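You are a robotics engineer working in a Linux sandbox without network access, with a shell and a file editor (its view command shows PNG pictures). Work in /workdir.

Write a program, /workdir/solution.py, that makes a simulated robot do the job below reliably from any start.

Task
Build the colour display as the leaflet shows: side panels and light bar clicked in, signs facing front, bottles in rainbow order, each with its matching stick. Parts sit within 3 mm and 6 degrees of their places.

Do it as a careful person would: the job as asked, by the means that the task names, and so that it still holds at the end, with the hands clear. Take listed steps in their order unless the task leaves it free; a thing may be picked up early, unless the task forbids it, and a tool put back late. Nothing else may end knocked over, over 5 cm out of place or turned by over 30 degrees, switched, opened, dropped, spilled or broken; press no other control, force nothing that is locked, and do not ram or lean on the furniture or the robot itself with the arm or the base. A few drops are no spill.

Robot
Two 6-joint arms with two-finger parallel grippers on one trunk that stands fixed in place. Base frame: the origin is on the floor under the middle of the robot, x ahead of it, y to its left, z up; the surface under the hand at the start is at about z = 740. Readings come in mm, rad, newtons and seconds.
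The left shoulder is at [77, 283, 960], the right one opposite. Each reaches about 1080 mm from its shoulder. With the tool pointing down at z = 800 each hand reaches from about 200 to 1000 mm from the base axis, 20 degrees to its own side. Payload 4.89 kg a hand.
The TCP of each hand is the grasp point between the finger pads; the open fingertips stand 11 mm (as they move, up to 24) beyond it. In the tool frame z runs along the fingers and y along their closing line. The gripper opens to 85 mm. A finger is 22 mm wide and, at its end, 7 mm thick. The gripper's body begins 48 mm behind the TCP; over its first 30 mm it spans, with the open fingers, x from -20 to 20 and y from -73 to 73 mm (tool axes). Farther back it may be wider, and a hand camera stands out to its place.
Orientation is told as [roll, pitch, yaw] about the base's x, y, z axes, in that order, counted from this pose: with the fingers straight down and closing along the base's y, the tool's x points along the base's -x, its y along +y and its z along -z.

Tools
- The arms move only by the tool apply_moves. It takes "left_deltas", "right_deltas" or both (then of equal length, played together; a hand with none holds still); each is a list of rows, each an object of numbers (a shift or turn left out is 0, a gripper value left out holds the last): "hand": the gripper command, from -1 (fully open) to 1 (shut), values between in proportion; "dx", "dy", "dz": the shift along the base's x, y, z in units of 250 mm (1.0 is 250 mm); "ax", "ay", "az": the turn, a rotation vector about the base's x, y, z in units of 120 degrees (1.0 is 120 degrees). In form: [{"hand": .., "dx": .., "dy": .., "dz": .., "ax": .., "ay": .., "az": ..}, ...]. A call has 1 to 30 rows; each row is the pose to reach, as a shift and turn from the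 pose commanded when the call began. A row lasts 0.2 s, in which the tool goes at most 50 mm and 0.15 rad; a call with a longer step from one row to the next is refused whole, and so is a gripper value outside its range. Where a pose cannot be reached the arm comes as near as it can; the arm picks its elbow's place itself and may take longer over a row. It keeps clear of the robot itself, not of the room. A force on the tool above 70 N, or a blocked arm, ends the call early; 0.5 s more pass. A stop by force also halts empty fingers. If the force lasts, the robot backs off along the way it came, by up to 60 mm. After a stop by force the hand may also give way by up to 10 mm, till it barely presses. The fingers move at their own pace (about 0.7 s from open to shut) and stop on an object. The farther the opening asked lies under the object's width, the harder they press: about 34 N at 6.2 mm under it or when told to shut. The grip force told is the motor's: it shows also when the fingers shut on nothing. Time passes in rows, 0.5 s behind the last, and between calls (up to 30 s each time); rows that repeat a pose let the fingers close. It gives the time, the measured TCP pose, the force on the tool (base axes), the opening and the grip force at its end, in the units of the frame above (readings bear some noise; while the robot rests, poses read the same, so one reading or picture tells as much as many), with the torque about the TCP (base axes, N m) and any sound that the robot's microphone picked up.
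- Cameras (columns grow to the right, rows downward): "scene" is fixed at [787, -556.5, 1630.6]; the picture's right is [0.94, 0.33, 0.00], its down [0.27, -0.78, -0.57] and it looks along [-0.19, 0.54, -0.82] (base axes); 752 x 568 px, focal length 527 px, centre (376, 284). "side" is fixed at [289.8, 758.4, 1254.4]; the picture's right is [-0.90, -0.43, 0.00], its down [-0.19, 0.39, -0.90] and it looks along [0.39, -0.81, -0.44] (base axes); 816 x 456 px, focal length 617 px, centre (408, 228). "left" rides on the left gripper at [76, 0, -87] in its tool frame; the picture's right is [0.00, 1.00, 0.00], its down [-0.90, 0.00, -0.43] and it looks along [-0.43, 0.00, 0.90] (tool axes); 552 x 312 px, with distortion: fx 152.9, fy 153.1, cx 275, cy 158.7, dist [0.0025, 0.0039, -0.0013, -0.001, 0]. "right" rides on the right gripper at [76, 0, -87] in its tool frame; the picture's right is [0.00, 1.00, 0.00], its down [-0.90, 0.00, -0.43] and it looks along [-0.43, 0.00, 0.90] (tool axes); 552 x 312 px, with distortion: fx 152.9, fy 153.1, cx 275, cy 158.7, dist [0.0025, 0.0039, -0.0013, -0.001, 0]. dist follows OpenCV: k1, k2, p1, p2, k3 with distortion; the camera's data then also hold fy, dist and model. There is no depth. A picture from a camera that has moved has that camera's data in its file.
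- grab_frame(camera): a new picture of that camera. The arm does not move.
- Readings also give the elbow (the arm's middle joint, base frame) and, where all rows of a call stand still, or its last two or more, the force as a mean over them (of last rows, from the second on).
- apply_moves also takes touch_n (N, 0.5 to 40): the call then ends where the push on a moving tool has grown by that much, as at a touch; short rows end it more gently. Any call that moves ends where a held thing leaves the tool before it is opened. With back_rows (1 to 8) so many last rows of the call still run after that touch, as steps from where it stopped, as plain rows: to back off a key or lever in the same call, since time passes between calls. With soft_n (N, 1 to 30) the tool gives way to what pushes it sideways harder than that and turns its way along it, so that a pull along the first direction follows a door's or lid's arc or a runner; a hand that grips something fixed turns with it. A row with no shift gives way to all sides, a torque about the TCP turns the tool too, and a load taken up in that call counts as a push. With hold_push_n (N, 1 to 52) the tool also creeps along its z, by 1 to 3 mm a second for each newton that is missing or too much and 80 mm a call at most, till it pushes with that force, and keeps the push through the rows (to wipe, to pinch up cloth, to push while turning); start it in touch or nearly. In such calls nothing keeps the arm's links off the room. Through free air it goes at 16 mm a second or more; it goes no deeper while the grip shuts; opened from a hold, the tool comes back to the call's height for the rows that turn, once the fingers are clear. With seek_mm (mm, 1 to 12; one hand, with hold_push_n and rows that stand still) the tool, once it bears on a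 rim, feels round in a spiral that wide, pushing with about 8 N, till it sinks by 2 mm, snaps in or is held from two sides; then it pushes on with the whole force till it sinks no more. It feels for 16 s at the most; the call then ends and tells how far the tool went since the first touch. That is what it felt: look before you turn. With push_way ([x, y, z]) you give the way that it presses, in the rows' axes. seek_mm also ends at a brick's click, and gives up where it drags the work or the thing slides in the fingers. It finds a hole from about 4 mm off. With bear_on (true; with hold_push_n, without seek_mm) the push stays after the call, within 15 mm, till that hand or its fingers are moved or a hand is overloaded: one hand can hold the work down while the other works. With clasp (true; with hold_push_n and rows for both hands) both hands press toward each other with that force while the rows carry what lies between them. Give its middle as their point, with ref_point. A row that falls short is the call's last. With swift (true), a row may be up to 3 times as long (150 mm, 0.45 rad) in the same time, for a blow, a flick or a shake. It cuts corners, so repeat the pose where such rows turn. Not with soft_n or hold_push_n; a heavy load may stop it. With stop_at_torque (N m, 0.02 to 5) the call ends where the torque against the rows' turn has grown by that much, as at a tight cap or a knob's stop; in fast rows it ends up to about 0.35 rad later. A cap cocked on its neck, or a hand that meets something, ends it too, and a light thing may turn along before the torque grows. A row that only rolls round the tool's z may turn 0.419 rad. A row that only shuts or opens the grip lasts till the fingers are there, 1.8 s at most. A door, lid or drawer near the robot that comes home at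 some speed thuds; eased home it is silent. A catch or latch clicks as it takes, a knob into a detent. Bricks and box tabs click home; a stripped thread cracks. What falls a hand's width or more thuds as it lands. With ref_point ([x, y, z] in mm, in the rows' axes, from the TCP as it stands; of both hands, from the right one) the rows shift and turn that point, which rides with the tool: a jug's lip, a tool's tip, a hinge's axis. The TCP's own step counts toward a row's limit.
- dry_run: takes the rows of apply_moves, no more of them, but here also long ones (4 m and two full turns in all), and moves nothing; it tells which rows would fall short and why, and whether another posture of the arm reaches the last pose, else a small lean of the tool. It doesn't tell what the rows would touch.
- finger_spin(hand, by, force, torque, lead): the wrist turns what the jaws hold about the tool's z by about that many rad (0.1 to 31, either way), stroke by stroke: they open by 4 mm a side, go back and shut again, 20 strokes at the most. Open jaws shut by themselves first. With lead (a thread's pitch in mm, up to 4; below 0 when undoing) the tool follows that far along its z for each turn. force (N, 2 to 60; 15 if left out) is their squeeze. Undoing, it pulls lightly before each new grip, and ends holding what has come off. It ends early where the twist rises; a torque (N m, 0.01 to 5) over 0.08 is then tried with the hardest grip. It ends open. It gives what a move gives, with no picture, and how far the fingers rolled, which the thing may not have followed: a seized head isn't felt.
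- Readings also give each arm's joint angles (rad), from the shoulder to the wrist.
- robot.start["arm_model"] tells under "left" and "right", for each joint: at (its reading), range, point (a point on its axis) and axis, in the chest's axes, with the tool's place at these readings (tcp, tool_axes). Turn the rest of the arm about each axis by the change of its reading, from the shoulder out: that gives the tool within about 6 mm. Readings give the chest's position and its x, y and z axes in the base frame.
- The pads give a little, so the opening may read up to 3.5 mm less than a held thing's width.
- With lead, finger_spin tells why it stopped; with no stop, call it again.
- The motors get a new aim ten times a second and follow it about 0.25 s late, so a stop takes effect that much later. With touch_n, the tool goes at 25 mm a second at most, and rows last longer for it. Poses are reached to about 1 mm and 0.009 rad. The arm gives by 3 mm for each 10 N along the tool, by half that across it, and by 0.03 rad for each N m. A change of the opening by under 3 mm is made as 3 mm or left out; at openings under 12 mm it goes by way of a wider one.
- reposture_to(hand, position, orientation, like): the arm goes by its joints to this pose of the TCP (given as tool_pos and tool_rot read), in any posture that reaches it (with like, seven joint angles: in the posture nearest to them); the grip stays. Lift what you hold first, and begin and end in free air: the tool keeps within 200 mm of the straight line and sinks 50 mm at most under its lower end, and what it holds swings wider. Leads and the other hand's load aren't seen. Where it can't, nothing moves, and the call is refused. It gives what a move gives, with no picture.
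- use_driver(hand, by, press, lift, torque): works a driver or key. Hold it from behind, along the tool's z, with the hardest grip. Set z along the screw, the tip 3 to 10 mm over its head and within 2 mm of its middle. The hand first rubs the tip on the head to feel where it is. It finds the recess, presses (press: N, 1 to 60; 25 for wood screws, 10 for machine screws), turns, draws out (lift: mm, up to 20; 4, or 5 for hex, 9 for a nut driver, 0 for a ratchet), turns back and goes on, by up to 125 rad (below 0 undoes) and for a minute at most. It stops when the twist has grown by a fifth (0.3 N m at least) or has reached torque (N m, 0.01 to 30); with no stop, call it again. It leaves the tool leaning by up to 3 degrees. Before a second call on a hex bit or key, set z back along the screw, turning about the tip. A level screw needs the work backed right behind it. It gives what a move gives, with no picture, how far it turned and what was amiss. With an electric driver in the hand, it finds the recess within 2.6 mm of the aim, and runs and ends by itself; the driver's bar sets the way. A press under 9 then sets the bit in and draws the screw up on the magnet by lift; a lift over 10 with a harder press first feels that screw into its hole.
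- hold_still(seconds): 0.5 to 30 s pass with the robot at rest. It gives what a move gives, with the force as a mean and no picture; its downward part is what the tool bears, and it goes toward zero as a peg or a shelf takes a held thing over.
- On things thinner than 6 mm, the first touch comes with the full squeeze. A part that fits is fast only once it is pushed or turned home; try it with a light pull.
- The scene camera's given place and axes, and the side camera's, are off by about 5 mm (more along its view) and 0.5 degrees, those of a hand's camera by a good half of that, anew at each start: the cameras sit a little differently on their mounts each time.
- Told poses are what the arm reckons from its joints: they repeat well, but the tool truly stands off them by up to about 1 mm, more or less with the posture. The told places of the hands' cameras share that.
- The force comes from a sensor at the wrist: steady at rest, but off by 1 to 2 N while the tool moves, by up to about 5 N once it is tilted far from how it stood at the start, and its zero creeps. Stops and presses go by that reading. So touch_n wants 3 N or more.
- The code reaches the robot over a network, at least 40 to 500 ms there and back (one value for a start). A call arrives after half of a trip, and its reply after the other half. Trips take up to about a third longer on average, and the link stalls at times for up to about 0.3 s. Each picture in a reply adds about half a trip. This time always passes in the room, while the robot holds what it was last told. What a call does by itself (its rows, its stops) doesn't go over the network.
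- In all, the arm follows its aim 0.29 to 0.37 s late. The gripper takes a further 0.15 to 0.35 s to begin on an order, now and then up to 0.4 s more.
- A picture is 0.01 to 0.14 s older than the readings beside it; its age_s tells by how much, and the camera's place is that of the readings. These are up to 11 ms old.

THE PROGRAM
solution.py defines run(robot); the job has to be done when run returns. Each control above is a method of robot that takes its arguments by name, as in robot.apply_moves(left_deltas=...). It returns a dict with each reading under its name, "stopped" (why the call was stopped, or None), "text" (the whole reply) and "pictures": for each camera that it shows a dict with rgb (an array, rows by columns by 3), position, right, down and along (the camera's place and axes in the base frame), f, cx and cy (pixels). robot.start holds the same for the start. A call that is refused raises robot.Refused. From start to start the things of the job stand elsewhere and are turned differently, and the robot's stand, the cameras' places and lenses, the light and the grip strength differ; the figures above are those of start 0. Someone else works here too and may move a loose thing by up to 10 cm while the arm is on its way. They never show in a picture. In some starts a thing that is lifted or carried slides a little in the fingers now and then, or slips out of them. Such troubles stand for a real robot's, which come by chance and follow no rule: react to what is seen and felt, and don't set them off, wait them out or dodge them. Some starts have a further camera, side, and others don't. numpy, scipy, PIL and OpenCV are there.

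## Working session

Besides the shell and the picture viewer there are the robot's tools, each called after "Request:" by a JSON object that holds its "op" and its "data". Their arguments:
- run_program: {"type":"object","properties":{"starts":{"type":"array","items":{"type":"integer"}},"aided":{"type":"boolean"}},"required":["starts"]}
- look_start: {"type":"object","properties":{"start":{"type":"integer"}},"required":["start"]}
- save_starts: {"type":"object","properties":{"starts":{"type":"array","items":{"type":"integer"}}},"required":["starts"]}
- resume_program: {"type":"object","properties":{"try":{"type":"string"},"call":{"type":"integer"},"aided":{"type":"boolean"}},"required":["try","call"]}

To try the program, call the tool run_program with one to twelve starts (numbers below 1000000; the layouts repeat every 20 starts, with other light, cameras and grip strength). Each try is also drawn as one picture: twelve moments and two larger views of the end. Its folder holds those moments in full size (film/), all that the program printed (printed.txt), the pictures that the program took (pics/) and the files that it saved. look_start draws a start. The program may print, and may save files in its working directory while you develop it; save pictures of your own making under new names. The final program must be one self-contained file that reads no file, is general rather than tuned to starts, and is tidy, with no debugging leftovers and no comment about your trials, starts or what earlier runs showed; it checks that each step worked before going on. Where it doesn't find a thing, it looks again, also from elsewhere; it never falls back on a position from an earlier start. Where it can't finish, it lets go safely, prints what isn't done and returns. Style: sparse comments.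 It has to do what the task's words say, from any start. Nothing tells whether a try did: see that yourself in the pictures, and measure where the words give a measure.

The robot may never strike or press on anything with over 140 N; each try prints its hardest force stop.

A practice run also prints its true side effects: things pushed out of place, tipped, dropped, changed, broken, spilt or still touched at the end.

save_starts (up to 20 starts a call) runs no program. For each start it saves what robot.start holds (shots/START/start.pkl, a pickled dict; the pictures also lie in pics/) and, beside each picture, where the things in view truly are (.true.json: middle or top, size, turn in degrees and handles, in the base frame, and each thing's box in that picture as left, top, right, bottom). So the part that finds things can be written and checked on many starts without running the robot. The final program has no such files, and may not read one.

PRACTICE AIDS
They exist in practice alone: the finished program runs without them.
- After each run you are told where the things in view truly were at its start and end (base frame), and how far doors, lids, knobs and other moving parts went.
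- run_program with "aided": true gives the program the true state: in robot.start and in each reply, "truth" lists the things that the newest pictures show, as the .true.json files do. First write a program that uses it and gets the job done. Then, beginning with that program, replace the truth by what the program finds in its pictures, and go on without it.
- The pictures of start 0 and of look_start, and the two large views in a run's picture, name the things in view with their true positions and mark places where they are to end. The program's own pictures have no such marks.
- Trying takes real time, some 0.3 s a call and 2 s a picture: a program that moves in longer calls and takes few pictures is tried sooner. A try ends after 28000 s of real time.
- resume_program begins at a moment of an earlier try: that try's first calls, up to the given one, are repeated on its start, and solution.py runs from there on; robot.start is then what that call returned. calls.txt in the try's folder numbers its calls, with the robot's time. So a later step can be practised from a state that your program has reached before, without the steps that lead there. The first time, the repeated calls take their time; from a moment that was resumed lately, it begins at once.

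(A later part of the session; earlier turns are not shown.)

```bash
cd /workdir; wc -l src/*.py; cat dev/mk.sh dev/db.sh; cat src/a_geo.py src/b_kit.py
```

```text
  166 src/a_geo.py
  278 src/b_kit.py
  297 src/c_vis.py
  152 src/d_hand.py
  814 src/e_job.py
   87 src/z_dev.py
 1794 total
cd /workdir; cat src/[a-y]_*.py $@ > solution.py; python3 -m py_compile solution.py; python3 dev/names.py; wc -l solution.py; date
# db.sh "CHANCE args" SEED NPARTS
cd /workdir; cat dev/z_drop.py > /tmp/c.py; cat >> /tmp/c.py <<F
CHANCE=dict($1); SEED=$2
def build(s):
    ST['job']=s
    for h in s.hands: h.settle()
    s.take_stock()
    for q in s.parts: q.tries=30
    for q in s.parts[:$3]:
        s.install(q); log('RESULT',q.name,q in s.done)
Job.build=build
F
bash dev/mk.sh src/z_dev.py /tmp/c.py
"""Builds the colour display in the order of its leaflet.

Lengths are in mm, poses are 4x4 matrices. A part's frame has its origin under
the middle of its foot, x toward the back of the display and z up.
"""
from contextlib import suppress
from functools import lru_cache
from itertools import groupby, product

import cv2
import numpy as np
from numpy.linalg import inv, norm
from scipy import ndimage
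from scipy.spatial import ConvexHull, cKDTree
from scipy.spatial.transform import Rotation

UP = np.array([0.0, 0.0, 1.0])
DOWN = np.diag([-1.0, 1.0, -1.0, 1.0])


class Failed(Exception):
    """A step did not work."""


# ---------------------------------------------------------------- poses

def pose(at=(0, 0, 0), roll=0, pitch=0, yaw=0):
    T = np.eye(4)
    T[:3, :3] = Rotation.from_euler("xyz", [roll, pitch, yaw], degrees=True).as_matrix()
    T[:3, 3] = at
    return T


def moved(T, shift=(0, 0, 0), turn=(0, 0, 0)):
    """T shifted, and turned about its own origin, in the outer frame's axes."""
    T = T.copy()
    T[:3, 3] += shift
    T[:3, :3] = Rotation.from_rotvec(turn).as_matrix() @ T[:3, :3]
    return T


def gap(A, B):
    """The shift and the turn that lead from A to B."""
    return B[:3, 3] - A[:3, 3], Rotation.from_matrix(B[:3, :3] @ A[:3, :3].T).as_rotvec()


def nudge(x):
    """Poses from shifts and rotation vectors in degrees."""
    T = np.tile(np.eye(4), (*x.shape[:-1], 1, 1))
    T[..., :3, :3] = Rotation.from_rotvec(np.radians(x[..., 3:6])).as_matrix()
    T[..., :3, 3] = x[..., :3]
    return T


def apply(T, points):
    return np.asarray(points) @ T[:3, :3].T + T[:3, 3]


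def heading(T):
    return np.degrees(np.arctan2(T[1, 0] - T[0, 1], T[0, 0] + T[1, 1]))


def tilt(T):
    return np.degrees(np.arccos(np.clip(T[2, 2], -1, 1)))


def unit(v):
    return v / (norm(v, axis=-1, keepdims=True) + 1e-9)


def dot(a, b):
    return (a * b).sum(-1)


# ---------------------------------------------------------------- shapes

class Solid:
    """A convex piece of one colour. Edge samples hold point, direction and both faces' normals."""

    def __init__(self, colour, points):
        self.colour = colour
        hull = ConvexHull(np.array(points, float))
        self.corners = hull.points[hull.vertices]
        self.faces = hull.points[hull.simplices]
        self.planes = np.unique(hull.equations.round(5), axis=0)
        edges = []
        for i, (corners, others) in enumerate(zip(hull.simplices, hull.neighbors)):
            for k, j in enumerate(others):
                n, m = hull.equations[[i, j], :3]
                if j > i and n @ m < 0.9999:
                    edges += edge(*hull.points[np.delete(corners, k)], n, m)
        self.edges = np.array(edges)


def edge(a, b, n, m):
    count = int(np.ceil(min(norm(b - a) / 2, 8 + norm(b - a) / 6)))
    return [(a + (b - a) * (i + 0.5) / count, unit(b - a), n, m) for i in range(count)]


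def grid(xs, ys, zs):
    return np.stack(np.meshgrid(xs, ys, zs), -1).reshape(-1, 3).astype(float)


def box(colour, xs, ys, zs):
    return Solid(colour, grid(xs, ys, zs))


def slab(colour, depth, width, zs):
    return box(colour, (-depth / 2, depth / 2), (-width / 2, width / 2), zs)


def circle(x, y, r, z, count=20):
    turns = np.arange(count) * 2 * np.pi / count
    return [(x + r * np.cos(a), y + r * np.sin(a), z) for a in turns]


def oblong(x, y, depth, width, z):
    return [(x + a * depth / 2, y + b * width / 2, z) for a, b in ((1, 1), (-1, 1), (-1, -1), (1, -1))]


def turned(colour, profile, y=0):
    return Solid(colour, [p for r, z in profile for p in circle(0, y, r, z)])


def plate(depth, width, height, r):
    corners = oblong(0, 0, depth - 2 * r, width - 2 * r, 0)
    return Solid("white", [p for x, y, _ in corners for z in (0, height) for p in circle(x, y, r, z, 12)])


class Shape:
    """Convex solids, the outlines of holes in their top, and marks to know it by.

    A mark is a colour, a weight (below 0 where that colour must not show) and points.
    """

    def __init__(self, solids, marks=(), holes=()):
        self.solids, self.marks = solids, marks
        rims = []
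        for outline in map(np.array, holes):
            for a, b in zip(outline, np.roll(outline, -1, 0)):
                rims += edge(a, b, UP, np.cross(UP, unit(b - a)))
        self.rims = np.array(rims).reshape(-1, 4, 3)
        skin = []
        for a, b, c in np.concatenate([s.faces for s in solids]):
            u = np.linspace(0, 1, int(max(norm(b - a), norm(c - a)) / 2.5) + 2)[:, None, None]
            v = np.linspace(0, 1, int(norm(c - b) / 2.5) + 2)[:, None]
            skin.append((a + u * (b - a + v * (c - b))).reshape(-1, 3))
        skin = np.concatenate([s.corners for s in solids] + skin)
        self.skin = skin[np.unique(np.round(skin / 2) @ [1e6, 1e3, 1], return_index=True)[1]]


def fingertip(width):
    """How far the fingers reach beyond the TCP."""
    return np.sqrt(57.5 ** 2 - (width / 2 - 5.5) ** 2) - 33


@lru_cache(maxsize=None)
def gripper(width):
    h, t = width / 2, fingertip(width)
    finger = [(h, t), (h + 7, t), (h + 11, t - 6), (h + 11, t - 42), (h, t - 42)]
    links = [(h, t - 39), (h + 13, t - 39), (h + 30, t - 46), (61 + h / 4, -62 - h / 2), (5, -80)]
    solids = [Solid(None, [(x, side * y, z) for y, z in outline for x in (-half, half)])
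              for outline, half in ((finger, 11), (links, 19)) for side in (-1, 1)]
    return Shape(solids + [
        slab(None, 40, 44, (-80, -47)), turned(None, [(28, -60), (39, -80), (45, -200)]),
        box(None, (-56, -30), (-16, 16), (-120, -82)), box(None, (62, 102), (-24, 24), (-122, -80))])


# ---------------------------------------------------------------- the kit

UPPER = {"red": 82, "orange": 12, "yellow": -58}
LOWER = {"green": 117, "blue": 47, "purple": -23, "pink": -93}
STICK_ASIDE = -33
WIDEST = 73
HOOK = 36


def across(half, count=2):
    return np.linspace(-half, half, count)


def tester_holes(x, row, z):
    return ([circle(x, y, 13.75, z) for y in row.values()]
            + [oblong(x, y + STICK_ASIDE, 3.6, 9, z) for y in row.values()])


def white_top(depth, width, z):
    x, y = depth / 2, width / 2
    return [("white", 1, grid(across(x - 5, 3), across(y - 5, 7), z)),
            ("white", -0.4, grid(across(x + 12), across(y - 20, 4), z)),
            ("white", -0.4, grid(across(x - 5, 3), across(y + 12), z))]


BASE = Shape([plate(140, 290, 16, 8)], white_top(140, 290, 16),
             tester_holes(-26, LOWER, 16) + [oblong(-59, 0, 4.6, 181, 16)]
             + [oblong(40, y, 36.4, 6.4, 16) for y in (-128, 128)]
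             + [circle(40, y, 3.2, 16, 8) for y in (-70, 70)])
SHELF = Shape([plate(56, 290, 14, 5)], white_top(56, 290, 14),
              tester_holes(-9, UPPER, 14) + [oblong(19, 0, 4.6, 121, 14)]
              + [oblong(0, y, 23, 7.2, 14) for y in (-128, 128)])
SHELF_EDGE = Shape(SHELF.solids, [
    ("white", 1, grid(28, across(138, 9), (3, 7, 11))), ("white", -0.4, grid(28, across(155), (4, 10))),
    ("white", -0.5, grid(30, across(100, 4), (-9, 23)))])
PANEL = Shape([slab("plum", 54, 6, (10, 68)), slab("plum", 35, 6, (0, 12)), slab("plum", 22, 6, (66, 80))],
              [("plum", 1, grid(across(24, 4), 0, (14, 30, 48, 65))), ("plum", 0.3, grid(across(8), 0, (72, 77))),
               ("plum", -0.4, grid(across(33), 0, (20, 40, 60, 78)))])
BAR = Shape([slab("cream", 15, 174, (17, 22)), slab("steel", 18, 180, (8, 18))]
            + [turned(None, [(2.5, 0), (2.5, 9)], y) for y in (-70, 70)],
            [("cream", 1, grid(across(4, 3), across(83, 9), 21)), ("cream", -0.4, grid(across(4), across(102), 21)),
             ("cream", -0.4, grid(across(21), across(70, 4), 21)), ("cream", -0.3, grid(0, across(70, 4), (3, 35)))])
BAR_BELOW = Shape(BAR.solids, [
    ("white", 1, grid(across(5, 3), across(84, 8), 8)), ("gold", 0.3, grid(0, across(70), (2, 6))),
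    ("white", -0.4, grid(across(4), across(102), 8)), ("white", -0.5, grid(across(21), across(70, 4), 8))])
RAINBOW = Shape([slab(None, 4, 175, (20, 65))],
                [(colour, 0.2, grid(-2, 75 - 25 * i, (30, 55))) for i, colour in enumerate([*UPPER, *LOWER])])
HEADER = Shape([slab("plum", 4, 190, (11, 115)), slab("plum", 4, 120, (0, 13))],
               [("plum", 1, grid(-2, across(88, 9), 111)), ("plum", 0.5, grid(-2, (-90, -72, 72, 90), (80, 95)))]
               + RAINBOW.marks)
HEADER_BACK = Shape(HEADER.solids, [
    ("plum", 1, grid(2, across(88, 7), (18, 48, 78, 108))), ("plum", -0.5, grid(2, across(107), (25, 63, 100))),
    ("plum", -0.5, grid(2, across(75, 3), (-10, 127)))])
SIGN = Shape([slab("gold", 4, 180, (0, 28))],
             [("gold", 1, grid(0, across(86, 12), (12, 25))), ("gold", -0.4, grid(0, across(98), (12, 25))),
              ("gold", -0.3, grid(0, across(60, 3), 42))])


def bottle(colour):
    return Shape([turned(colour, [(12, 0), (13, 2), (13, 29), (11.7, 33.5), (8, 37)]),
                  turned("black", [(7.5, 38.5), (7, 70)])],
                 [(colour, 1, grid(across(7), across(7), (8, 18, 29))),
                  ("black", 0.6, grid(across(3), across(3), (44, 55, 66))),
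                  (colour, -0.4, grid(across(17), across(17), 18))])


def stick(colour):
    outline = [(6.5, 52), (7, 60), (6.8, 68), (5.6, 74), (3.4, 77.7), (1, 79)]
    nail = [(x + 3.6 * (k * half / 7) ** 2, k * half, z)
            for half, z in outline for k in (-1, -0.6, 0, 0.6, 1) for x in (-1.25, 0)]
    return Shape([Solid(colour, nail), slab("ivory", 2.5, 8, (0, 52))],
                 [(colour, 1, grid(0.5, across(4, 3), (55, 61, 67, 73))),
                  ("white", 0.3, grid(0, across(1.5), (8, 20, 30, 40, 47))),
                  ("white", -0.15, grid(0, across(9), (8, 20, 30, 40))),
                  (colour, -0.4, grid(0, across(12), (56, 70))), (colour, -0.4, grid(0, across(3), (42, 88)))])


def grips(at, yaws, pitches, beyond):
    """Tool poses in a part's frame that pinch it at a point so far beyond the TCP."""
    return [pose(at, pitch=pitch, yaw=yaw) @ DOWN @ pose((0, 0, -beyond)) for pitch in pitches for yaw in yaws]


def side_grips(height, beyond):
    return [pose((0, y, height), pitch=side) @ grip
            for grip in grips((0, 0, 0), (90, -90), (0,), beyond) for y in (-38, 38) for side in (-90, 90)]


def hook(rim, slant, depth, yaw=0):
    """The tool's pose with one finger so far under a point of a flat part's rim, slanting down at this angle."""
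    return rim @ pose(roll=slant) @ pose((0, HOOK / 2, depth - fingertip(HOOK)), yaw=yaw)


class Part:
    holder = None    # what it stands in on the board
    other_looks = ()  # when it has toppled
    stand = 0        # its foot's height over the board there
    bulk = 0         # how far over its middle its coloured piece sits
    turns = range(-90, 90, 6)
    alike = (0,)     # turns about z that leave it the same
    leans = ((0, 0),)  # rolls and pitches at which it may rest in a slot
    play = (1.5, 1.5, 2)
    halfway = []     # grips by which it is turned over in two passes from hand to hand
    clicks = False
    lean_in = 0      # pitch at which it is put in
    sink = 6         # how far under its seat it is pushed while feeling for it
    clearance = 10   # how much wider than it the fingers open to let go
    sweeps = ()      # to stand it upright: the fingertips' height, pitch and yaw, two openings, strokes along x

    def __init__(self, name, shape, on, seat, depth):
        self.name, self.shape, self.on, self.place, self.depth = name, shape, on, pose(seat), depth
        self.pose, self.home, self.found, self.misses, self.shunts, self.tries = None, None, False, [], 0, 0
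        self.size = np.ptp(shape.skin, axis=0)
        self.middle = shape.skin.min(0) + self.size / 2
        self.pivot = self.middle + self.bulk * UP
        inner = np.maximum(self.size / 2 - 5, 0)
        self.core = np.clip(shape.skin[::3], self.middle - inner, self.middle + inner)

    @property
    def seat(self):
        return self.on.pose @ self.place

    def in_seat(self):
        return norm(gap(self.seat, self.pose)[0]) < 3 and tilt(self.pose) < 12

    def straight(self):
        return self.in_seat() and tilt(self.pose) < (4.5 if self.sweeps else 5.5)

    def width_in(self, grip):
        points = apply(inv(grip), self.shape.skin)
        return np.ptp(points[(abs(points[:, 0]) < 11) & (points[:, 2] < 22), 1])

    def closing_lines(self):
        """Directions across the part as it lies, each with the sine of its angle to the nearest face's normal."""
        long = self.size.argmax()
        lines = [(self.pose @ pose(yaw=yaw))[:3, i] for yaw in self.alike if 0 <= yaw < 90 for i in {0, 1, 2} - {long}]
        level = unit(np.cross(self.pose[:3, long], UP))
        askew = min(norm(np.cross(lines, level), axis=1))
        lines += [self.pose[:3, long]] * bool(self.size[long] < WIDEST)
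        return [(y, 0) for y in lines if abs(y[2]) < 0.75] + [(level, askew)] * bool(askew > 0.14)

    def pinches(self):
        """Tool poses that close across the part: pose, the points between the fingers, lever arm, askewness."""
        skin, long = apply(self.pose, self.shape.skin), self.size.argmax()
        for (y, askew), pitch in product(self.closing_lines(), range(-45, 46, 15)):
            x, frame = unit(np.cross(UP, y)), pose(apply(self.pose, self.middle))
            frame[:3, :3] = np.c_[x, y, np.cross(x, y)] @ pose(pitch=pitch)[:3, :3]
            for along in across(self.size[long] / 2, int(self.size[long] / 6)) if tilt(frame @ DOWN) < 50 else ():
                at = moved(frame, along * self.pose[:3, long])
                points = apply(inv(at), skin)
                points = points[abs(points[:, 0]) < 11]
                tips = min(points[:, 2].max() + 2, points[:, 2].min() + 22)
                points = points[points[:, 2] < tips]
                low, high = points[:, 1].min(), points[:, 1].max()
                if high - low < WIDEST:
                    tcp = (0, (low + high) / 2, tips - fingertip(high - low))
                    yield at @ pose(tcp), points - tcp, abs(along) * norm(self.pose[:2, long]), askew

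    def rims(self):
        """Places on the lower rim of a part that is too wide to pinch: z into it, y out of its upper face."""
        return []

    def missed(self, tool):
        """How often the fingers came away empty from this pose."""
        return sum(norm(gap(tool, miss)[0]) < 5 for miss in self.misses)

    def flips(self, T):
        """The pose, and the same turned by half a turn about each of the part's axes."""
        return [T @ pose(self.pivot, roll, pitch) @ pose(-self.pivot) for roll, pitch in product((0, 180), repeat=2)]

    def topples(self, T):
        """The flips that keep the part's ends on their sides, as toppling does."""
        return [T for T in self.flips(T) if T[:3, 1] @ (np.eye(4) if self.pose is None else self.pose)[:3, 1] >= 0]

    def right_way_round(self, T, views):
        """The true one of the poses that look alike."""
        return T


class Panel(Part):
    holder = Shape([slab(None, 56, 22, (-2, 10))])
    stand, width, clicks, alike = 2, 6, True, (0, 180)
    grips = grips((0, 0, 62), (0,), (-10, -22), 12)


class Bar(Part):
    holder = Shape([turned(None, [(7, -3), (7, 8)], y) for y in (-70, 70)])
    stand, width, clicks, alike, play, sink = 3, 18, True, (0, 180), (0.4, 1, 2), -3.6
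    other_looks, bulk = (BAR_BELOW,), 9
    grips, halfway = grips((0, 0, 13), (90, -90), (0,), 16.4), side_grips(15, 14)

    def right_way_round(self, T, views):
        if self.pose is None or abs(T[2, 2]) < 0.7 or all(view.dazzled for view in views):
            return T
        upright, on_its_head = sorted([T, T @ pose((0, 0, 30), pitch=180)], key=tilt)
        cream = Evidence(BAR, views, []).promise(apply(upright, BAR.marks[0][2])).mean()
        return upright if cream > 0.15 else on_its_head


class Shelf(Part):
    width, turns, play = 56, range(0, 360, 6), (0.1, 0.1, 2)
    other_looks = (SHELF_EDGE,)
    grips, halfway = grips((0, 0, 7), (90, -90), (0,), 13.7), side_grips(7, 26)

    def right_way_round(self, T, views):
        flips = self.flips(T)
        holes = [shows_holes(T, views) for T in flips]
        if max(holes) > 0.3:
            return flips[np.argmax(holes)]
        return min(self.topples(T), key=lambda T: max(apply(inv(T), view.pose[:3, 3])[2] for view in views))


class Header(Part):
    holder = Shape([slab(None, 18, 136, (-2, 11))])
    stand, width, turns, play = 2, 4, range(0, 360, 9), (0.3, 2, 1.5)
    leans = ((0, 0), (0, -6.5), (0, 6.5))
    other_looks = (HEADER_BACK,)
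    halfway = [pose((0, 68 * side, 55), roll=-90 * side) @ grip
               for grip in grips((0, 0, 0), (90, -90), (0,), 12) for side in (-1, 1)]
    grips = grips((0, 0, 88), (90, -90), (0,), 12) + grips((0, 0, 105), (90, -90), (0,), 12)
    sweeps = [(107, 0, 90, 40, 40, (-18, 18, 0))]

    def rims(self):
        spots = ([(y, 115, 180) for y in across(64, 5)] + [(y, 0, 0) for y in across(46, 3)]
                 + [(95 * side, z, 90 * side) for side in (-1, 1) for z in (32, 47, 62, 77, 92)])
        face_down = pose(yaw=180 * (self.pose[2, 0] < 0))
        return [face_down @ pose((-2, y, z), roll) @ pose(yaw=-90) for y, z, roll in spots]

    def right_way_round(self, T, views):
        flips = self.flips(T)
        rainbow = np.max([Evidence(RAINBOW, [view], []).rate(np.array(flips)) for view in views], axis=0)
        if rainbow.max() > 0.4:
            return flips[rainbow.argmax()]
        if abs(T[2, 0]) > 0.6 or self.pose is None:
            return max(T, T @ pose(yaw=180), key=lambda T: T[2, 0])
        return min(flips, key=lambda T: norm(gap(self.pose, T)[1]))


class Sign(Part):
    holder = Shape([slab(None, 16, 190, (-2, 9))])
    stand, width, play, lean_in, sink, clearance = 1.5, 4, (0.3, 1.5, 1.5), -6, -3, 4
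    grips, halfway = grips((0, 0, 24), (90, -90), (0,), 21.5), side_grips(14, 16)

    def right_way_round(self, T, views):
        if abs(T[2, 2]) > 0.7:
            upright, on_its_head = sorted(self.topples(T), key=tilt)
            return upright if self.pose is None or tilt(self.pose) < 90 else on_its_head
        face_up, face_down = sorted(self.topples(T), key=lambda T: T[2, 0])
        return face_up if shows_lettering(face_up, views) else face_down


class Bottle(Part):
    holder = Shape([turned(None, [(17, 0), (17, 6)])])
    width, bulk, turns, play = 15, -17, (0,), (0.3, 0.3, 0)
    alike = range(-180, 180, 15)
    grips = grips((0, 0, 57), (0,), (-10, -22), 12)


class Stick(Part):
    holder = Shape([slab(None, 16, 22, (0, 16))])
    width, bulk, turns, clearance = 14, 26, (0,), 7
    leans = ((0, 0), (0, -6), (0, 6), (-6, 0), (6, 0))
    grips = grips((1.5, 0, 64), (0,), (-10, -22), 10)
    sweeps = [(69, -20, 90, 28, 6.5, (-5, 2.3)), (70, -12, 0, 32, 17, ())]


def leaflet(base):
    """The parts in the order in which they go on."""
    shelf = Shelf("shelf", SHELF, base, (40, 0, 74), 12)
    parts = [Panel("right side panel", PANEL, base, (40, -128, 6), 10),
             Panel("left side panel", PANEL, base, (40, 128, 6), 10),
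             Bar("light bar", BAR, base, (40, 0, 8), 8),
             shelf, Header("header sign", HEADER, shelf, (19, 0, 4), 10)]
    for row, on, x, z in ((UPPER, shelf, -9, 5), (LOWER, base, -26, 7)):
        parts += [Bottle(c + " bottle", bottle(c), on, (x, y, z), 9) for c, y in row.items()]
        parts += [Stick(c + " stick", stick(c), on, (x, y + STICK_ASIDE, z), 9) for c, y in row.items()]
    return parts + [Sign("front sign", SIGN, base, (-59, 0, 8), 8)]
```

```bash
cd /workdir; cat src/c_vis.py src/d_hand.py
```

```text
# ---------------------------------------------------------------- seeing

# hue, its spread, least saturation, least and most brightness
TINTS = {
    "red": (356, 10, 0.5, 25, 999), "orange": (19, 10, 0.56, 45, 999), "yellow": (51, 12, 0.52, 60, 999),
    "green": (133, 28, 0.32, 20, 999), "blue": (226, 14, 0.46, 30, 999), "purple": (272, 18, 0.36, 25, 999),
    "pink": (328, 20, 0.22, 90, 999), "plum": (326, 16, 0.3, 25, 240), "gold": (40, 12, 0.56, 30, 999),
}


def ramp(value, middle, width):
    return np.clip(0.5 + (value - middle) / width, 0, 1)


def sample(image, uv, method=cv2.INTER_LINEAR):
    flat = uv.reshape(-1, 2).astype(np.float32)
    rows = np.resize(flat, (len(flat) // 1024 + 1, 1024, 2))
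    out = cv2.remap(image, rows, None, method).astype(np.float32)
    return out.reshape(-1, *image.shape[2:])[:len(flat)].reshape(*uv.shape[:-1], *image.shape[2:])


class View:
    """A picture from a hand's camera, with the grippers as they stood."""

    def __init__(self, picture, hand, grippers):
        self.hand, self.grippers = hand, grippers
        self.rgb = np.array(picture["rgb"], np.uint8)
        self.told = pose(picture["position"])
        self.told[:3, :3] = Rotation.from_matrix(
            np.array([picture[k] for k in ("right", "down", "along")]).T).as_matrix()
        self.focal = np.array([picture["f"], picture.get("fy", picture["f"])])
        self.centre = np.array([picture["cx"], picture["cy"]]) - 0.5
        self.dist = picture.get("dist", [0] * 5)
        self.dazzled = (self.rgb.min(2) > 245).mean() > 0.25
        self.maps = {}

    @property
    def pose(self):
        return self.told @ self.hand.mount

    def pixels(self, points):
        """Where points given in the camera's frame show."""
        k1, k2, p1, p2, k3 = self.dist
        x, y = (np.clip(points[..., i] / np.maximum(points[..., 2], 1e-3), -2.5, 2.5) for i in (0, 1))
        r = x * x + y * y
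        s = np.maximum(1 + r * (k1 + r * (k2 + r * k3)), 0.8) + 2 * (p1 * y + p2 * x)
        return np.stack([x * s + p2 * r, y * s + p1 * r], -1) * self.focal + self.centre

    def project(self, points):
        return self.pixels(apply(inv(self.pose), points))

    def likeness(self, colour):
        """For each pixel, from 0 to 255, how much it looks like that colour."""
        if colour not in self.maps:
            rgb = cv2.GaussianBlur(np.float32(self.rgb), (0, 0), 0.6) * np.float32(self.hand.balance)
            hue, sat, value = cv2.split(cv2.cvtColor(rgb, cv2.COLOR_RGB2HSV))
            if colour in TINTS:
                middle, spread, pale, dark, bright = TINTS[colour]
                like = (ramp(spread, abs((hue - middle + 180) % 360 - 180), 6) * ramp(sat, pale, 0.16)
                        * ramp(value, dark, 20) * ramp(bright, value, 40))
                if colour == "pink":
                    like *= ramp(0.6, sat, 0.12)
            elif colour == "cream":
                like = ramp(20, abs(hue - 54), 10) * ramp(0.08, abs(sat - 0.13), 0.04) * ramp(value, 160, 40)
            elif colour == "black":
                like = ramp(60, value, 40)
            else:
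                like = ramp(0.26, sat, 0.12) * ramp(rgb[..., 0] / np.percentile(rgb.min(2), 98), 0.7, 0.16)
            self.maps[colour] = np.uint8(255 * like)
        return self.maps[colour]

    def cover(self, things, margin):
        mask = np.zeros(self.rgb.shape[:2], np.uint8)
        for shape, T in things:
            for solid in shape.solids:
                points = apply(inv(self.pose) @ T, solid.corners)
                if points[:, 2].min() > 3:
                    cv2.fillConvexPoly(mask, cv2.convexHull(self.pixels(points).round().astype(np.int32)), 1)
        return cv2.dilate(mask, np.ones((2 * margin + 1,) * 2, np.uint8)) > 0


def hidden(points, eye, solid, margin):
    """Which points the solid, grown by the margin, hides from the eye."""
    normals, offsets = solid.planes[:, :3], solid.planes[:, 3] - margin
    start, rate = normals @ eye + offsets, (points - eye) @ normals.T
    if start.max() < 0:
        return np.zeros(len(points), bool)
    cross = -start / np.where(abs(rate) < 1e-9, 1e-9, rate)
    return np.where(rate <= -1e-9, cross, 0).max(1) < np.where(rate > -1e-9, cross, 1).min(1).clip(max=1)


def outline(view, shape, T, others):
    """The shape's edge samples that this view should show: colour, point, direction, way out."""
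    eye = apply(inv(T), view.pose[:3, 3])
    groups = []
    for solid in shape.solids:
        point, along, n, m = solid.edges.transpose(1, 0, 2)
        a, b = dot(n, unit(eye - point)), dot(m, unit(eye - point))
        keep = a * b < 0
        if solid.colour == "white":
            facing = np.where(a[:, None] > 0, n, m)
            keep &= (abs(facing[:, 2]) > 0.9) | (facing @ T[2, :3] > 0.7)
        if solid.colour:
            groups.append((solid, point[keep], along[keep], unit(n + m)[keep]))
    if len(shape.rims) and eye[2] > 40:
        groups.append((shape.solids[0], shape.rims[:, 0], shape.rims[:, 1], shape.rims[:, 3]))
    screens = [(*o, 1.5) for o in others] + [(*g, 2) for g in view.grippers]
    for owner, point, along, out in groups:
        uv = view.project(apply(T, point))
        keep = ((uv > 6) & (uv < np.array(view.rgb.shape[1::-1]) - 7)).all(1)
        for solid in shape.solids:
            if solid is not owner:
                keep &= ~hidden(point, eye, solid, 0.3 if solid.colour == owner.colour else -0.3)
        for screen, S, margin in screens:
            local, local_eye = apply(inv(S) @ T, point), apply(inv(S), view.pose[:3, 3])
            for solid in screen.solids:
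                keep[keep] = ~hidden(local[keep], local_eye, solid, margin)
        if keep.any():
            yield owner.colour, point[keep], along[keep], out[keep]


def find_edges(view, samples, C, reach):
    """Seeks each sample's edge within reach (pixels); C leads from the shape's frame to the camera's."""
    steps = np.arange(-reach - 2.5, reach + 2.51, 0.25)
    found = [np.zeros((0, 8))]
    for colour, point, along, out in samples:
        uv = view.pixels(apply(C, point))
        tangent = unit(view.pixels(apply(C, point + 0.1 * along)) - uv)
        normal = tangent[:, ::-1] * [1, -1]
        normal *= np.sign(dot(view.pixels(apply(C, point + 0.1 * out)) - uv, normal))[:, None]
        line = uv[:, None] + steps[:, None] * normal[:, None]
        rgb = sum(sample(view.rgb, line + k * tangent[:, None], method=cv2.INTER_CUBIC) for k in (-0.7, 0, 0.7)) / 3
        slope = -4 * ndimage.gaussian_filter1d(rgb, 2, axis=1, order=1)[:, 8:-8]
        if colour == "white":
            strength = slope.mean(2)
        else:
            strength = dot(slope, unit(rgb[:, 6:-10] - rgb[:, 16:])) / 1.7
        merit = strength * np.exp(-0.4 * (steps[8:-8] / reach) ** 2)
        if colour in TINTS or colour == "black":
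            like = sample(view.likeness(colour), line) / 255
            merit *= np.clip(np.maximum(like[:, :-16], like[:, 4:-12]) - 0.7 * like[:, 16:], 0.2, 1)
        rows, best = np.arange(len(uv)), merit[:, 1:-1].argmax(1) + 1
        for _ in range(3):
            best = np.clip(best + np.stack([strength[rows, best + k] for k in (-1, 0, 1)]).argmax(0) - 1,
                           1, merit.shape[1] - 2)
        a, b, c = (strength[rows, best + k] for k in (-1, 0, 1))
        offset = steps[8 + best] + np.clip(0.125 * (a - c) / (a - 2 * b + c - 1e-6), -0.2, 0.2)
        weight = ramp(merit[rows, best], 6, 8) * (b >= a) * (b >= c)
        found.append(np.c_[point, uv + offset[:, None] * normal, normal, weight])
    return np.concatenate(found)


def fit(views, samples, placing, spread, reaches):
    """Finds the x (prior: 0 +- spread) for which placing(x), one matrix a view, lays the samples on edges.

    Gives x and the share of the samples that then lie on one.
    """
    spread = np.append(spread, 0.3) + 1e-4
    x = np.zeros(len(spread))

    def misses(x):
        # the last unknown is how much blur fattens the thing
        return np.concatenate([dot(v.pixels(apply(C, e[:, :3])) - e[:, 3:5], e[:, 5:7]) + x[-1]
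                               for v, C, e in zip(views, placing(x[:-1]), edges)])

    for reach in reaches:
        edges = [find_edges(v, s, C, reach) for v, s, C in zip(views, samples, placing(x[:-1]))]
        trust = np.concatenate(edges)[:, 7]
        miss = misses(x)
        slopes = np.stack([(misses(x + d) - miss) / 1e-3 for d in 1e-3 * np.eye(len(x))], 1)
        for _ in range(4):
            weight = 3 * trust / (1 + (miss / (0.25 * reach)) ** 2)
            x = x - np.linalg.solve(slopes.T * weight @ slopes + np.diag(spread ** -2),
                                    slopes.T @ (weight * miss) + x / spread ** 2)
            miss = misses(x)
    return x[:-1], (trust * (abs(miss) < 0.8)).sum() / (len(miss) + 5)


def refine(shape, T, views, others, spread, about=None, reaches=(4, 2.5, 1.5, 1.5)):
    """Fits a pose to the pictures' edges; spread (mm, degrees) is in the axes of the frame `about`."""
    about = T if about is None else about
    cameras = [inv(v.pose) @ about for v in views]
    rest = inv(about) @ T
    samples = [list(outline(v, shape, T, others)) for v in views]
    x, share = fit(views, samples, lambda x: np.array(cameras) @ nudge(x) @ rest, spread, reaches)
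    return about @ nudge(x) @ rest, share


def shows_lettering(T, views):
    """Whether the front sign, posed so, has its lettering toward the cameras."""
    lines = [apply(T, grid(-2, across(60, 120), z)) for z in (12, 18, 23.5)]
    under, text, over = (np.reshape([sample(v.rgb[..., 0], v.project(points)) for v in views], (-1, 30)).mean(1)
                         for points in lines)
    return np.median(text / (np.minimum(under, over) + 1)) < 0.91


def shows_holes(T, views):
    """The share of the holes' rims that show where this pose of the shelf has them."""
    rims = [list(outline(v, SHELF, T, []))[1:] for v in views]
    return fit(views, rims, lambda x: [inv(v.pose) @ T for v in views], (), (1.5,))[1]


def favour_first(fits, by=0.15):
    """The first of these fits, unless another is clearly better."""
    return max(fits, key=lambda f: f[1] + by * (f is fits[0]))


def calibrate(hand, views, T):
    """Finds how the camera truly sits on the hand, and the base's pose with it."""
    for reaches in ((7, 5, 4), (3, 2, 1.5, 1.5)):
        cameras = np.array([inv(v.pose) @ T for v in views])
        samples = [list(outline(v, BASE, T, [])) for v in views]
        x, share = fit(views, samples, lambda x: inv(nudge(x[:6])) @ cameras @ nudge(x[6:]),
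                       [4, 4, 4, 0.5, 0.5, 0.5, 8, 8, 8, 0, 0, 3], reaches)
        hand.mount, T = hand.mount @ nudge(x[:6]), T @ nudge(x[6:])
    top = apply(T, BASE.marks[0][2])
    white = np.concatenate([sample(v.rgb, v.project(top)) for v in views])
    white = np.median(white[white.min(1) > 120], axis=0)
    hand.balance = white.mean() / white
    return T, share


class Evidence:
    """Rates poses of a shape by its marks' colours.

    What grippers and known things cover doesn't count, nor what the evidence from `before` shows as well.
    """

    def __init__(self, shape, views, others, before=None):
        self.shape, self.views, self.before, self.maps = shape, views, before, {}
        for view, colour in product(views, {mark[0] for mark in shape.marks}):
            alike = [o for o in others if colour == "white" or o[0].solids[0].colour != "white"]
            free = ~(view.cover(view.grippers, 2) | view.cover(alike, 1))
            if view.dazzled:
                free = free * (0 if colour in ("white", "cream") else 0.3)
            self.maps[view, colour] = np.uint8(np.dstack([view.likeness(colour) * free, 255 * free]))

    def seen(self, colour, points):
        """Summed likeness and summed weight at the points; near views count more."""
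        total = 0
        for view in self.views:
            local = apply(inv(view.pose).astype(np.float32), points.astype(np.float32))
            weight = np.minimum(1, 220 ** 2 / dot(local, local))[..., None]
            total = total + weight * sample(self.maps[view, colour], view.pixels(local))
        return total / 255

    def rate(self, poses):
        """About 1 for a perfect match, 0 for none."""
        score = 0
        for colour, weight, points in self.shape.marks:
            total = self.seen(colour, points @ poses[:, :3, :3].transpose(0, 2, 1) + poses[:, None, :3, 3]).mean(1)
            score = score + weight * total[:, 0] / (total[:, 1] + 0.05 * len(self.views))
        score = score / sum(max(mark[1], 0) for mark in self.shape.marks)
        return score - self.before.rate(poses).clip(0) if self.before else score

    def promise(self, places):
        """How much each place looks like the first mark."""
        batches = np.array_split(places, len(places) // 30000 + 1)
        total = np.concatenate([self.seen(self.shape.marks[0][0], batch) for batch in batches])
        likeness = total[:, 0] / (total[:, 1] + 0.1 * len(self.views))
        return likeness - 0.7 * self.before.promise(places) if self.before else likeness

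    def climb(self, T, spread, about=None):
        """The best pose near T, and its rating."""
        about = moved(T, T[:3, :3] @ self.shape.marks[0][2].mean(0)) if about is None else about
        rest, rng = inv(about) @ T, np.random.default_rng(0)
        middle, spread = np.zeros(6), np.array(spread, float)
        for _ in range(6):
            tries = middle + spread * rng.normal(size=(200, 6))
            best = tries[np.argsort(-self.rate(about @ nudge(tries) @ rest))[:25]]
            middle, spread = best.mean(0), 0.7 * best.std(0) + 0.3 * spread
        T = about @ nudge(middle) @ rest
        return T, self.rate(T[None])[0]

    def roam(self, T, rating):
        """Climbs on from a rated pose, at first in steps that suit the shape's size."""
        step, roamed = np.repeat([np.ptp(self.shape.skin) / 50, 5], 3), (T, rating)
        for steps in (4, 4, 4, 2, 1):
            roamed = self.climb(roamed[0], steps * step)
        return favour_first([(T, rating), roamed], 0.02)

    def search(self, places, attitudes, spread):
        """Likely poses, best first; places are where the first mark's middle may be."""
        points, likeness = self.shape.marks[0][2], self.promise(places)
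        places = places[np.argsort(-likeness)[:np.clip((likeness > 0.4).sum(), 200, 60000 // len(attitudes))]]
        poses = np.repeat(np.array(attitudes)[:, None], len(places), 1)
        poses[..., :3, 3] = places - poses[..., :3, :3] @ points.mean(0)
        scores = np.concatenate([self.rate(batch) for batch in poses])
        poses, places, found = poses.reshape(-1, 4, 4), np.tile(places, (len(attitudes), 1)), []
        for _ in range(4):
            best = scores.argmax()
            found.append(self.climb(poses[best], spread))
            near = norm(places - places[best], axis=1) < 12 + 0.2 * np.ptp(points, axis=0).max()
            scores[near & (abs(poses[:, :3, 0] @ poses[best, :3, 0]) > 0.7)] = -1
        return sorted(found, key=lambda f: -f[1])


# ---------------------------------------------------------------- moving

def blend(A, B, share):
    """A tool pose between A and B, turning the way that keeps the wrist off its stop."""
    turns = [heading(T @ DOWN) for T in (A, B)]
    swings = [gap(pose(yaw=turn) @ DOWN, T)[1] for turn, T in zip(turns, (A, B))]
    at, turn, swing = ((1 - share) * a + share * b for a, b in ((A[:3, 3], B[:3, 3]), turns, swings))
    return moved(pose(at, yaw=turn) @ DOWN, turn=swing)


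def line(A, B, step):
    shift, turn = gap(A, B)
    turn = max(norm(turn), np.radians(abs(heading(A @ DOWN) - heading(B @ DOWN))))
    count = int(np.ceil(max(norm(shift) / step, turn / 0.12, 1e-3)))
    return [blend(A, B, i / count) for i in range(1, count + 1)]


class Ground:
    """Heights of the known things, seen from above. What is under the split height has a map of its own."""

    CELL = 2.5

    def __init__(self, things, floor, margin, split=0):
        self.heights, self.split = np.full((480, 800, 2), floor, np.float32), split
        for shape, T in things:
            points = apply(T, shape.skin)
            np.maximum.at(self.heights, self.cells(points), points[:, 2])
        size = 1 + 2 * round(margin / self.CELL)
        self.heights = ndimage.maximum_filter(self.heights, (size, size, 1))

    def cells(self, points):
        rows, columns = np.clip((points[:, :2] + (0, 1000)) / self.CELL, 0, (479, 799)).astype(int).T
        return rows, columns, (points[:, 2] > self.split).astype(int)

    def depths(self, points):
        return self.heights[self.cells(points)] - points[:, 2]

    def lift(self, points):
        """How far the points must rise to be clear."""
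        return self.depths(points).max()

    def fall(self, points):
        """How far the least supported half of the points is from resting on something."""
        depths, sides = self.depths(points), np.array(circle(0, 0, 1, 0, 8)) @ (points - points.mean(0)).T > -3
        return max(-depths[side].max() for side in sides)


class Hand:
    """One arm. `aim` is the pose last commanded, `grip` the tool's pose in the held part's frame."""

    def __init__(self, robot, side):
        self.robot, self.side = robot, side
        self.outward = 1 if side == "left" else -1
        self.shoulder = np.array(robot.start["arm_model"][side]["point"][0][:2])
        self.mount, self.balance, self.dazzled = np.eye(4), np.ones(3), False
        self.part, self.grip, self.source, self.clicked = None, None, None, False
        self.read(robot.start)
        self.aim, self.opening = self.pose, 85

    def read(self, reply):
        self.pose = pose(reply[self.side + "_tool_pos"], *np.degrees(reply[self.side + "_tool_rot"])) @ DOWN
        self.width = reply[self.side + "_width"]
        self.joints = reply[self.side + "_joint angles"]
        heard = reply["text"].partition("heard")[2]
        self.clicked |= "snap" in heard or "click" in heard
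        if self.part:
            self.part.pose = self.pose @ inv(self.grip)
            if self.width < 1.5 or "left the tool" in (reply["stopped"] or ""):
                # the arm goes on a little before it stops
                self.part.pose = moved(self.part.pose, 0.3 * gap(self.pose, self.source)[0])
                self.part, self.aim = None, self.pose
                raise Failed("it left the fingers")

    def rows(self, path):
        keys = ("dx", "dy", "dz", "ax", "ay", "az", "hand")
        steps = [np.r_[shift / 250, np.degrees(turn) / 120, 1 - self.opening / 42.5]
                 for shift, turn in (gap(self.aim, T) for T in path)]
        return {self.side + "_deltas": [dict(zip(keys, step.tolist())) for step in steps]}

    def play(self, path, **options):
        """Runs along the poses; tells whether something stopped it."""
        for first in range(0, len(path), 30):
            piece = path[first:first + 30]
            reply = self.robot.apply_moves(**self.rows(piece), **options)
            self.aim = piece[-1]
            self.read(reply)
            if reply["stopped"]:
                nearest = min(piece, key=lambda T: norm(gap(T, self.pose)[0]))
                self.aim = moved(nearest, UP * gap(nearest, self.pose)[0])
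                return True
        return False

    def arrived(self, goal):
        shift, turn = gap(goal, self.pose)
        return norm(shift) < 1.8 and norm(turn) < 0.02

    def settle(self):
        """Makes the commanded pose known again after a contact or a shortfall."""
        goal = moved(self.pose, 3 * UP)
        angles = Rotation.from_matrix((goal @ DOWN)[:3, :3]).as_euler("xyz")
        try:
            reply = self.robot.reposture_to(hand=self.side, position=goal[:3, 3].tolist(),
                                            orientation=angles.tolist(), like=list(self.joints))
        except self.robot.Refused:
            self.aim = self.pose
        else:
            self.aim = goal
            self.read(reply)

    def follow(self, path, exact=True):
        if self.play(path):
            raise Failed("the arm was stopped on its way")
        if not self.arrived(path[-1]):
            self.settle()
            if exact and (self.play(line(self.aim, path[-1], 20)) or not self.arrived(path[-1])):
                self.settle()
                raise Failed("it is out of reach")

    def shift(self, by, step=20, **options):
        return self.play(line(self.aim, moved(self.aim, by), step), **options)

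    def feel(self, down, step=2.2):
        return self.shift(-down * UP, step, touch_n=4)

    def press(self, force):
        self.play([self.aim] * 8, hold_push_n=force, push_way=[0, 0, -1])
        self.aim = moved(self.aim, UP * (gap(self.aim, self.pose)[0] - 0.4 * force))

    def open(self, opening):
        self.opening = min(opening, 85)
        self.play([self.aim])

    def close_on(self, part, grip, width, least=None):
        self.open(0)
        if not (least or max(width - 3.5, 1.5)) < self.width < width + 2.5:
            self.open(max(width, self.width) + 12)
            raise Failed("the fingers didn't get it")
        self.part, self.grip, self.source, part.misses = part, grip, self.pose, []

    def let_go(self):
        part, self.part = self.part, None
        if part:
            self.open(self.width + part.clearance)

    def reaches(self, *path):
        return "every row is in reach" in self.robot.dry_run(**self.rows(path))["text"]

    @property
    def shape(self):
        return gripper(2 * round(self.width / 2))
```

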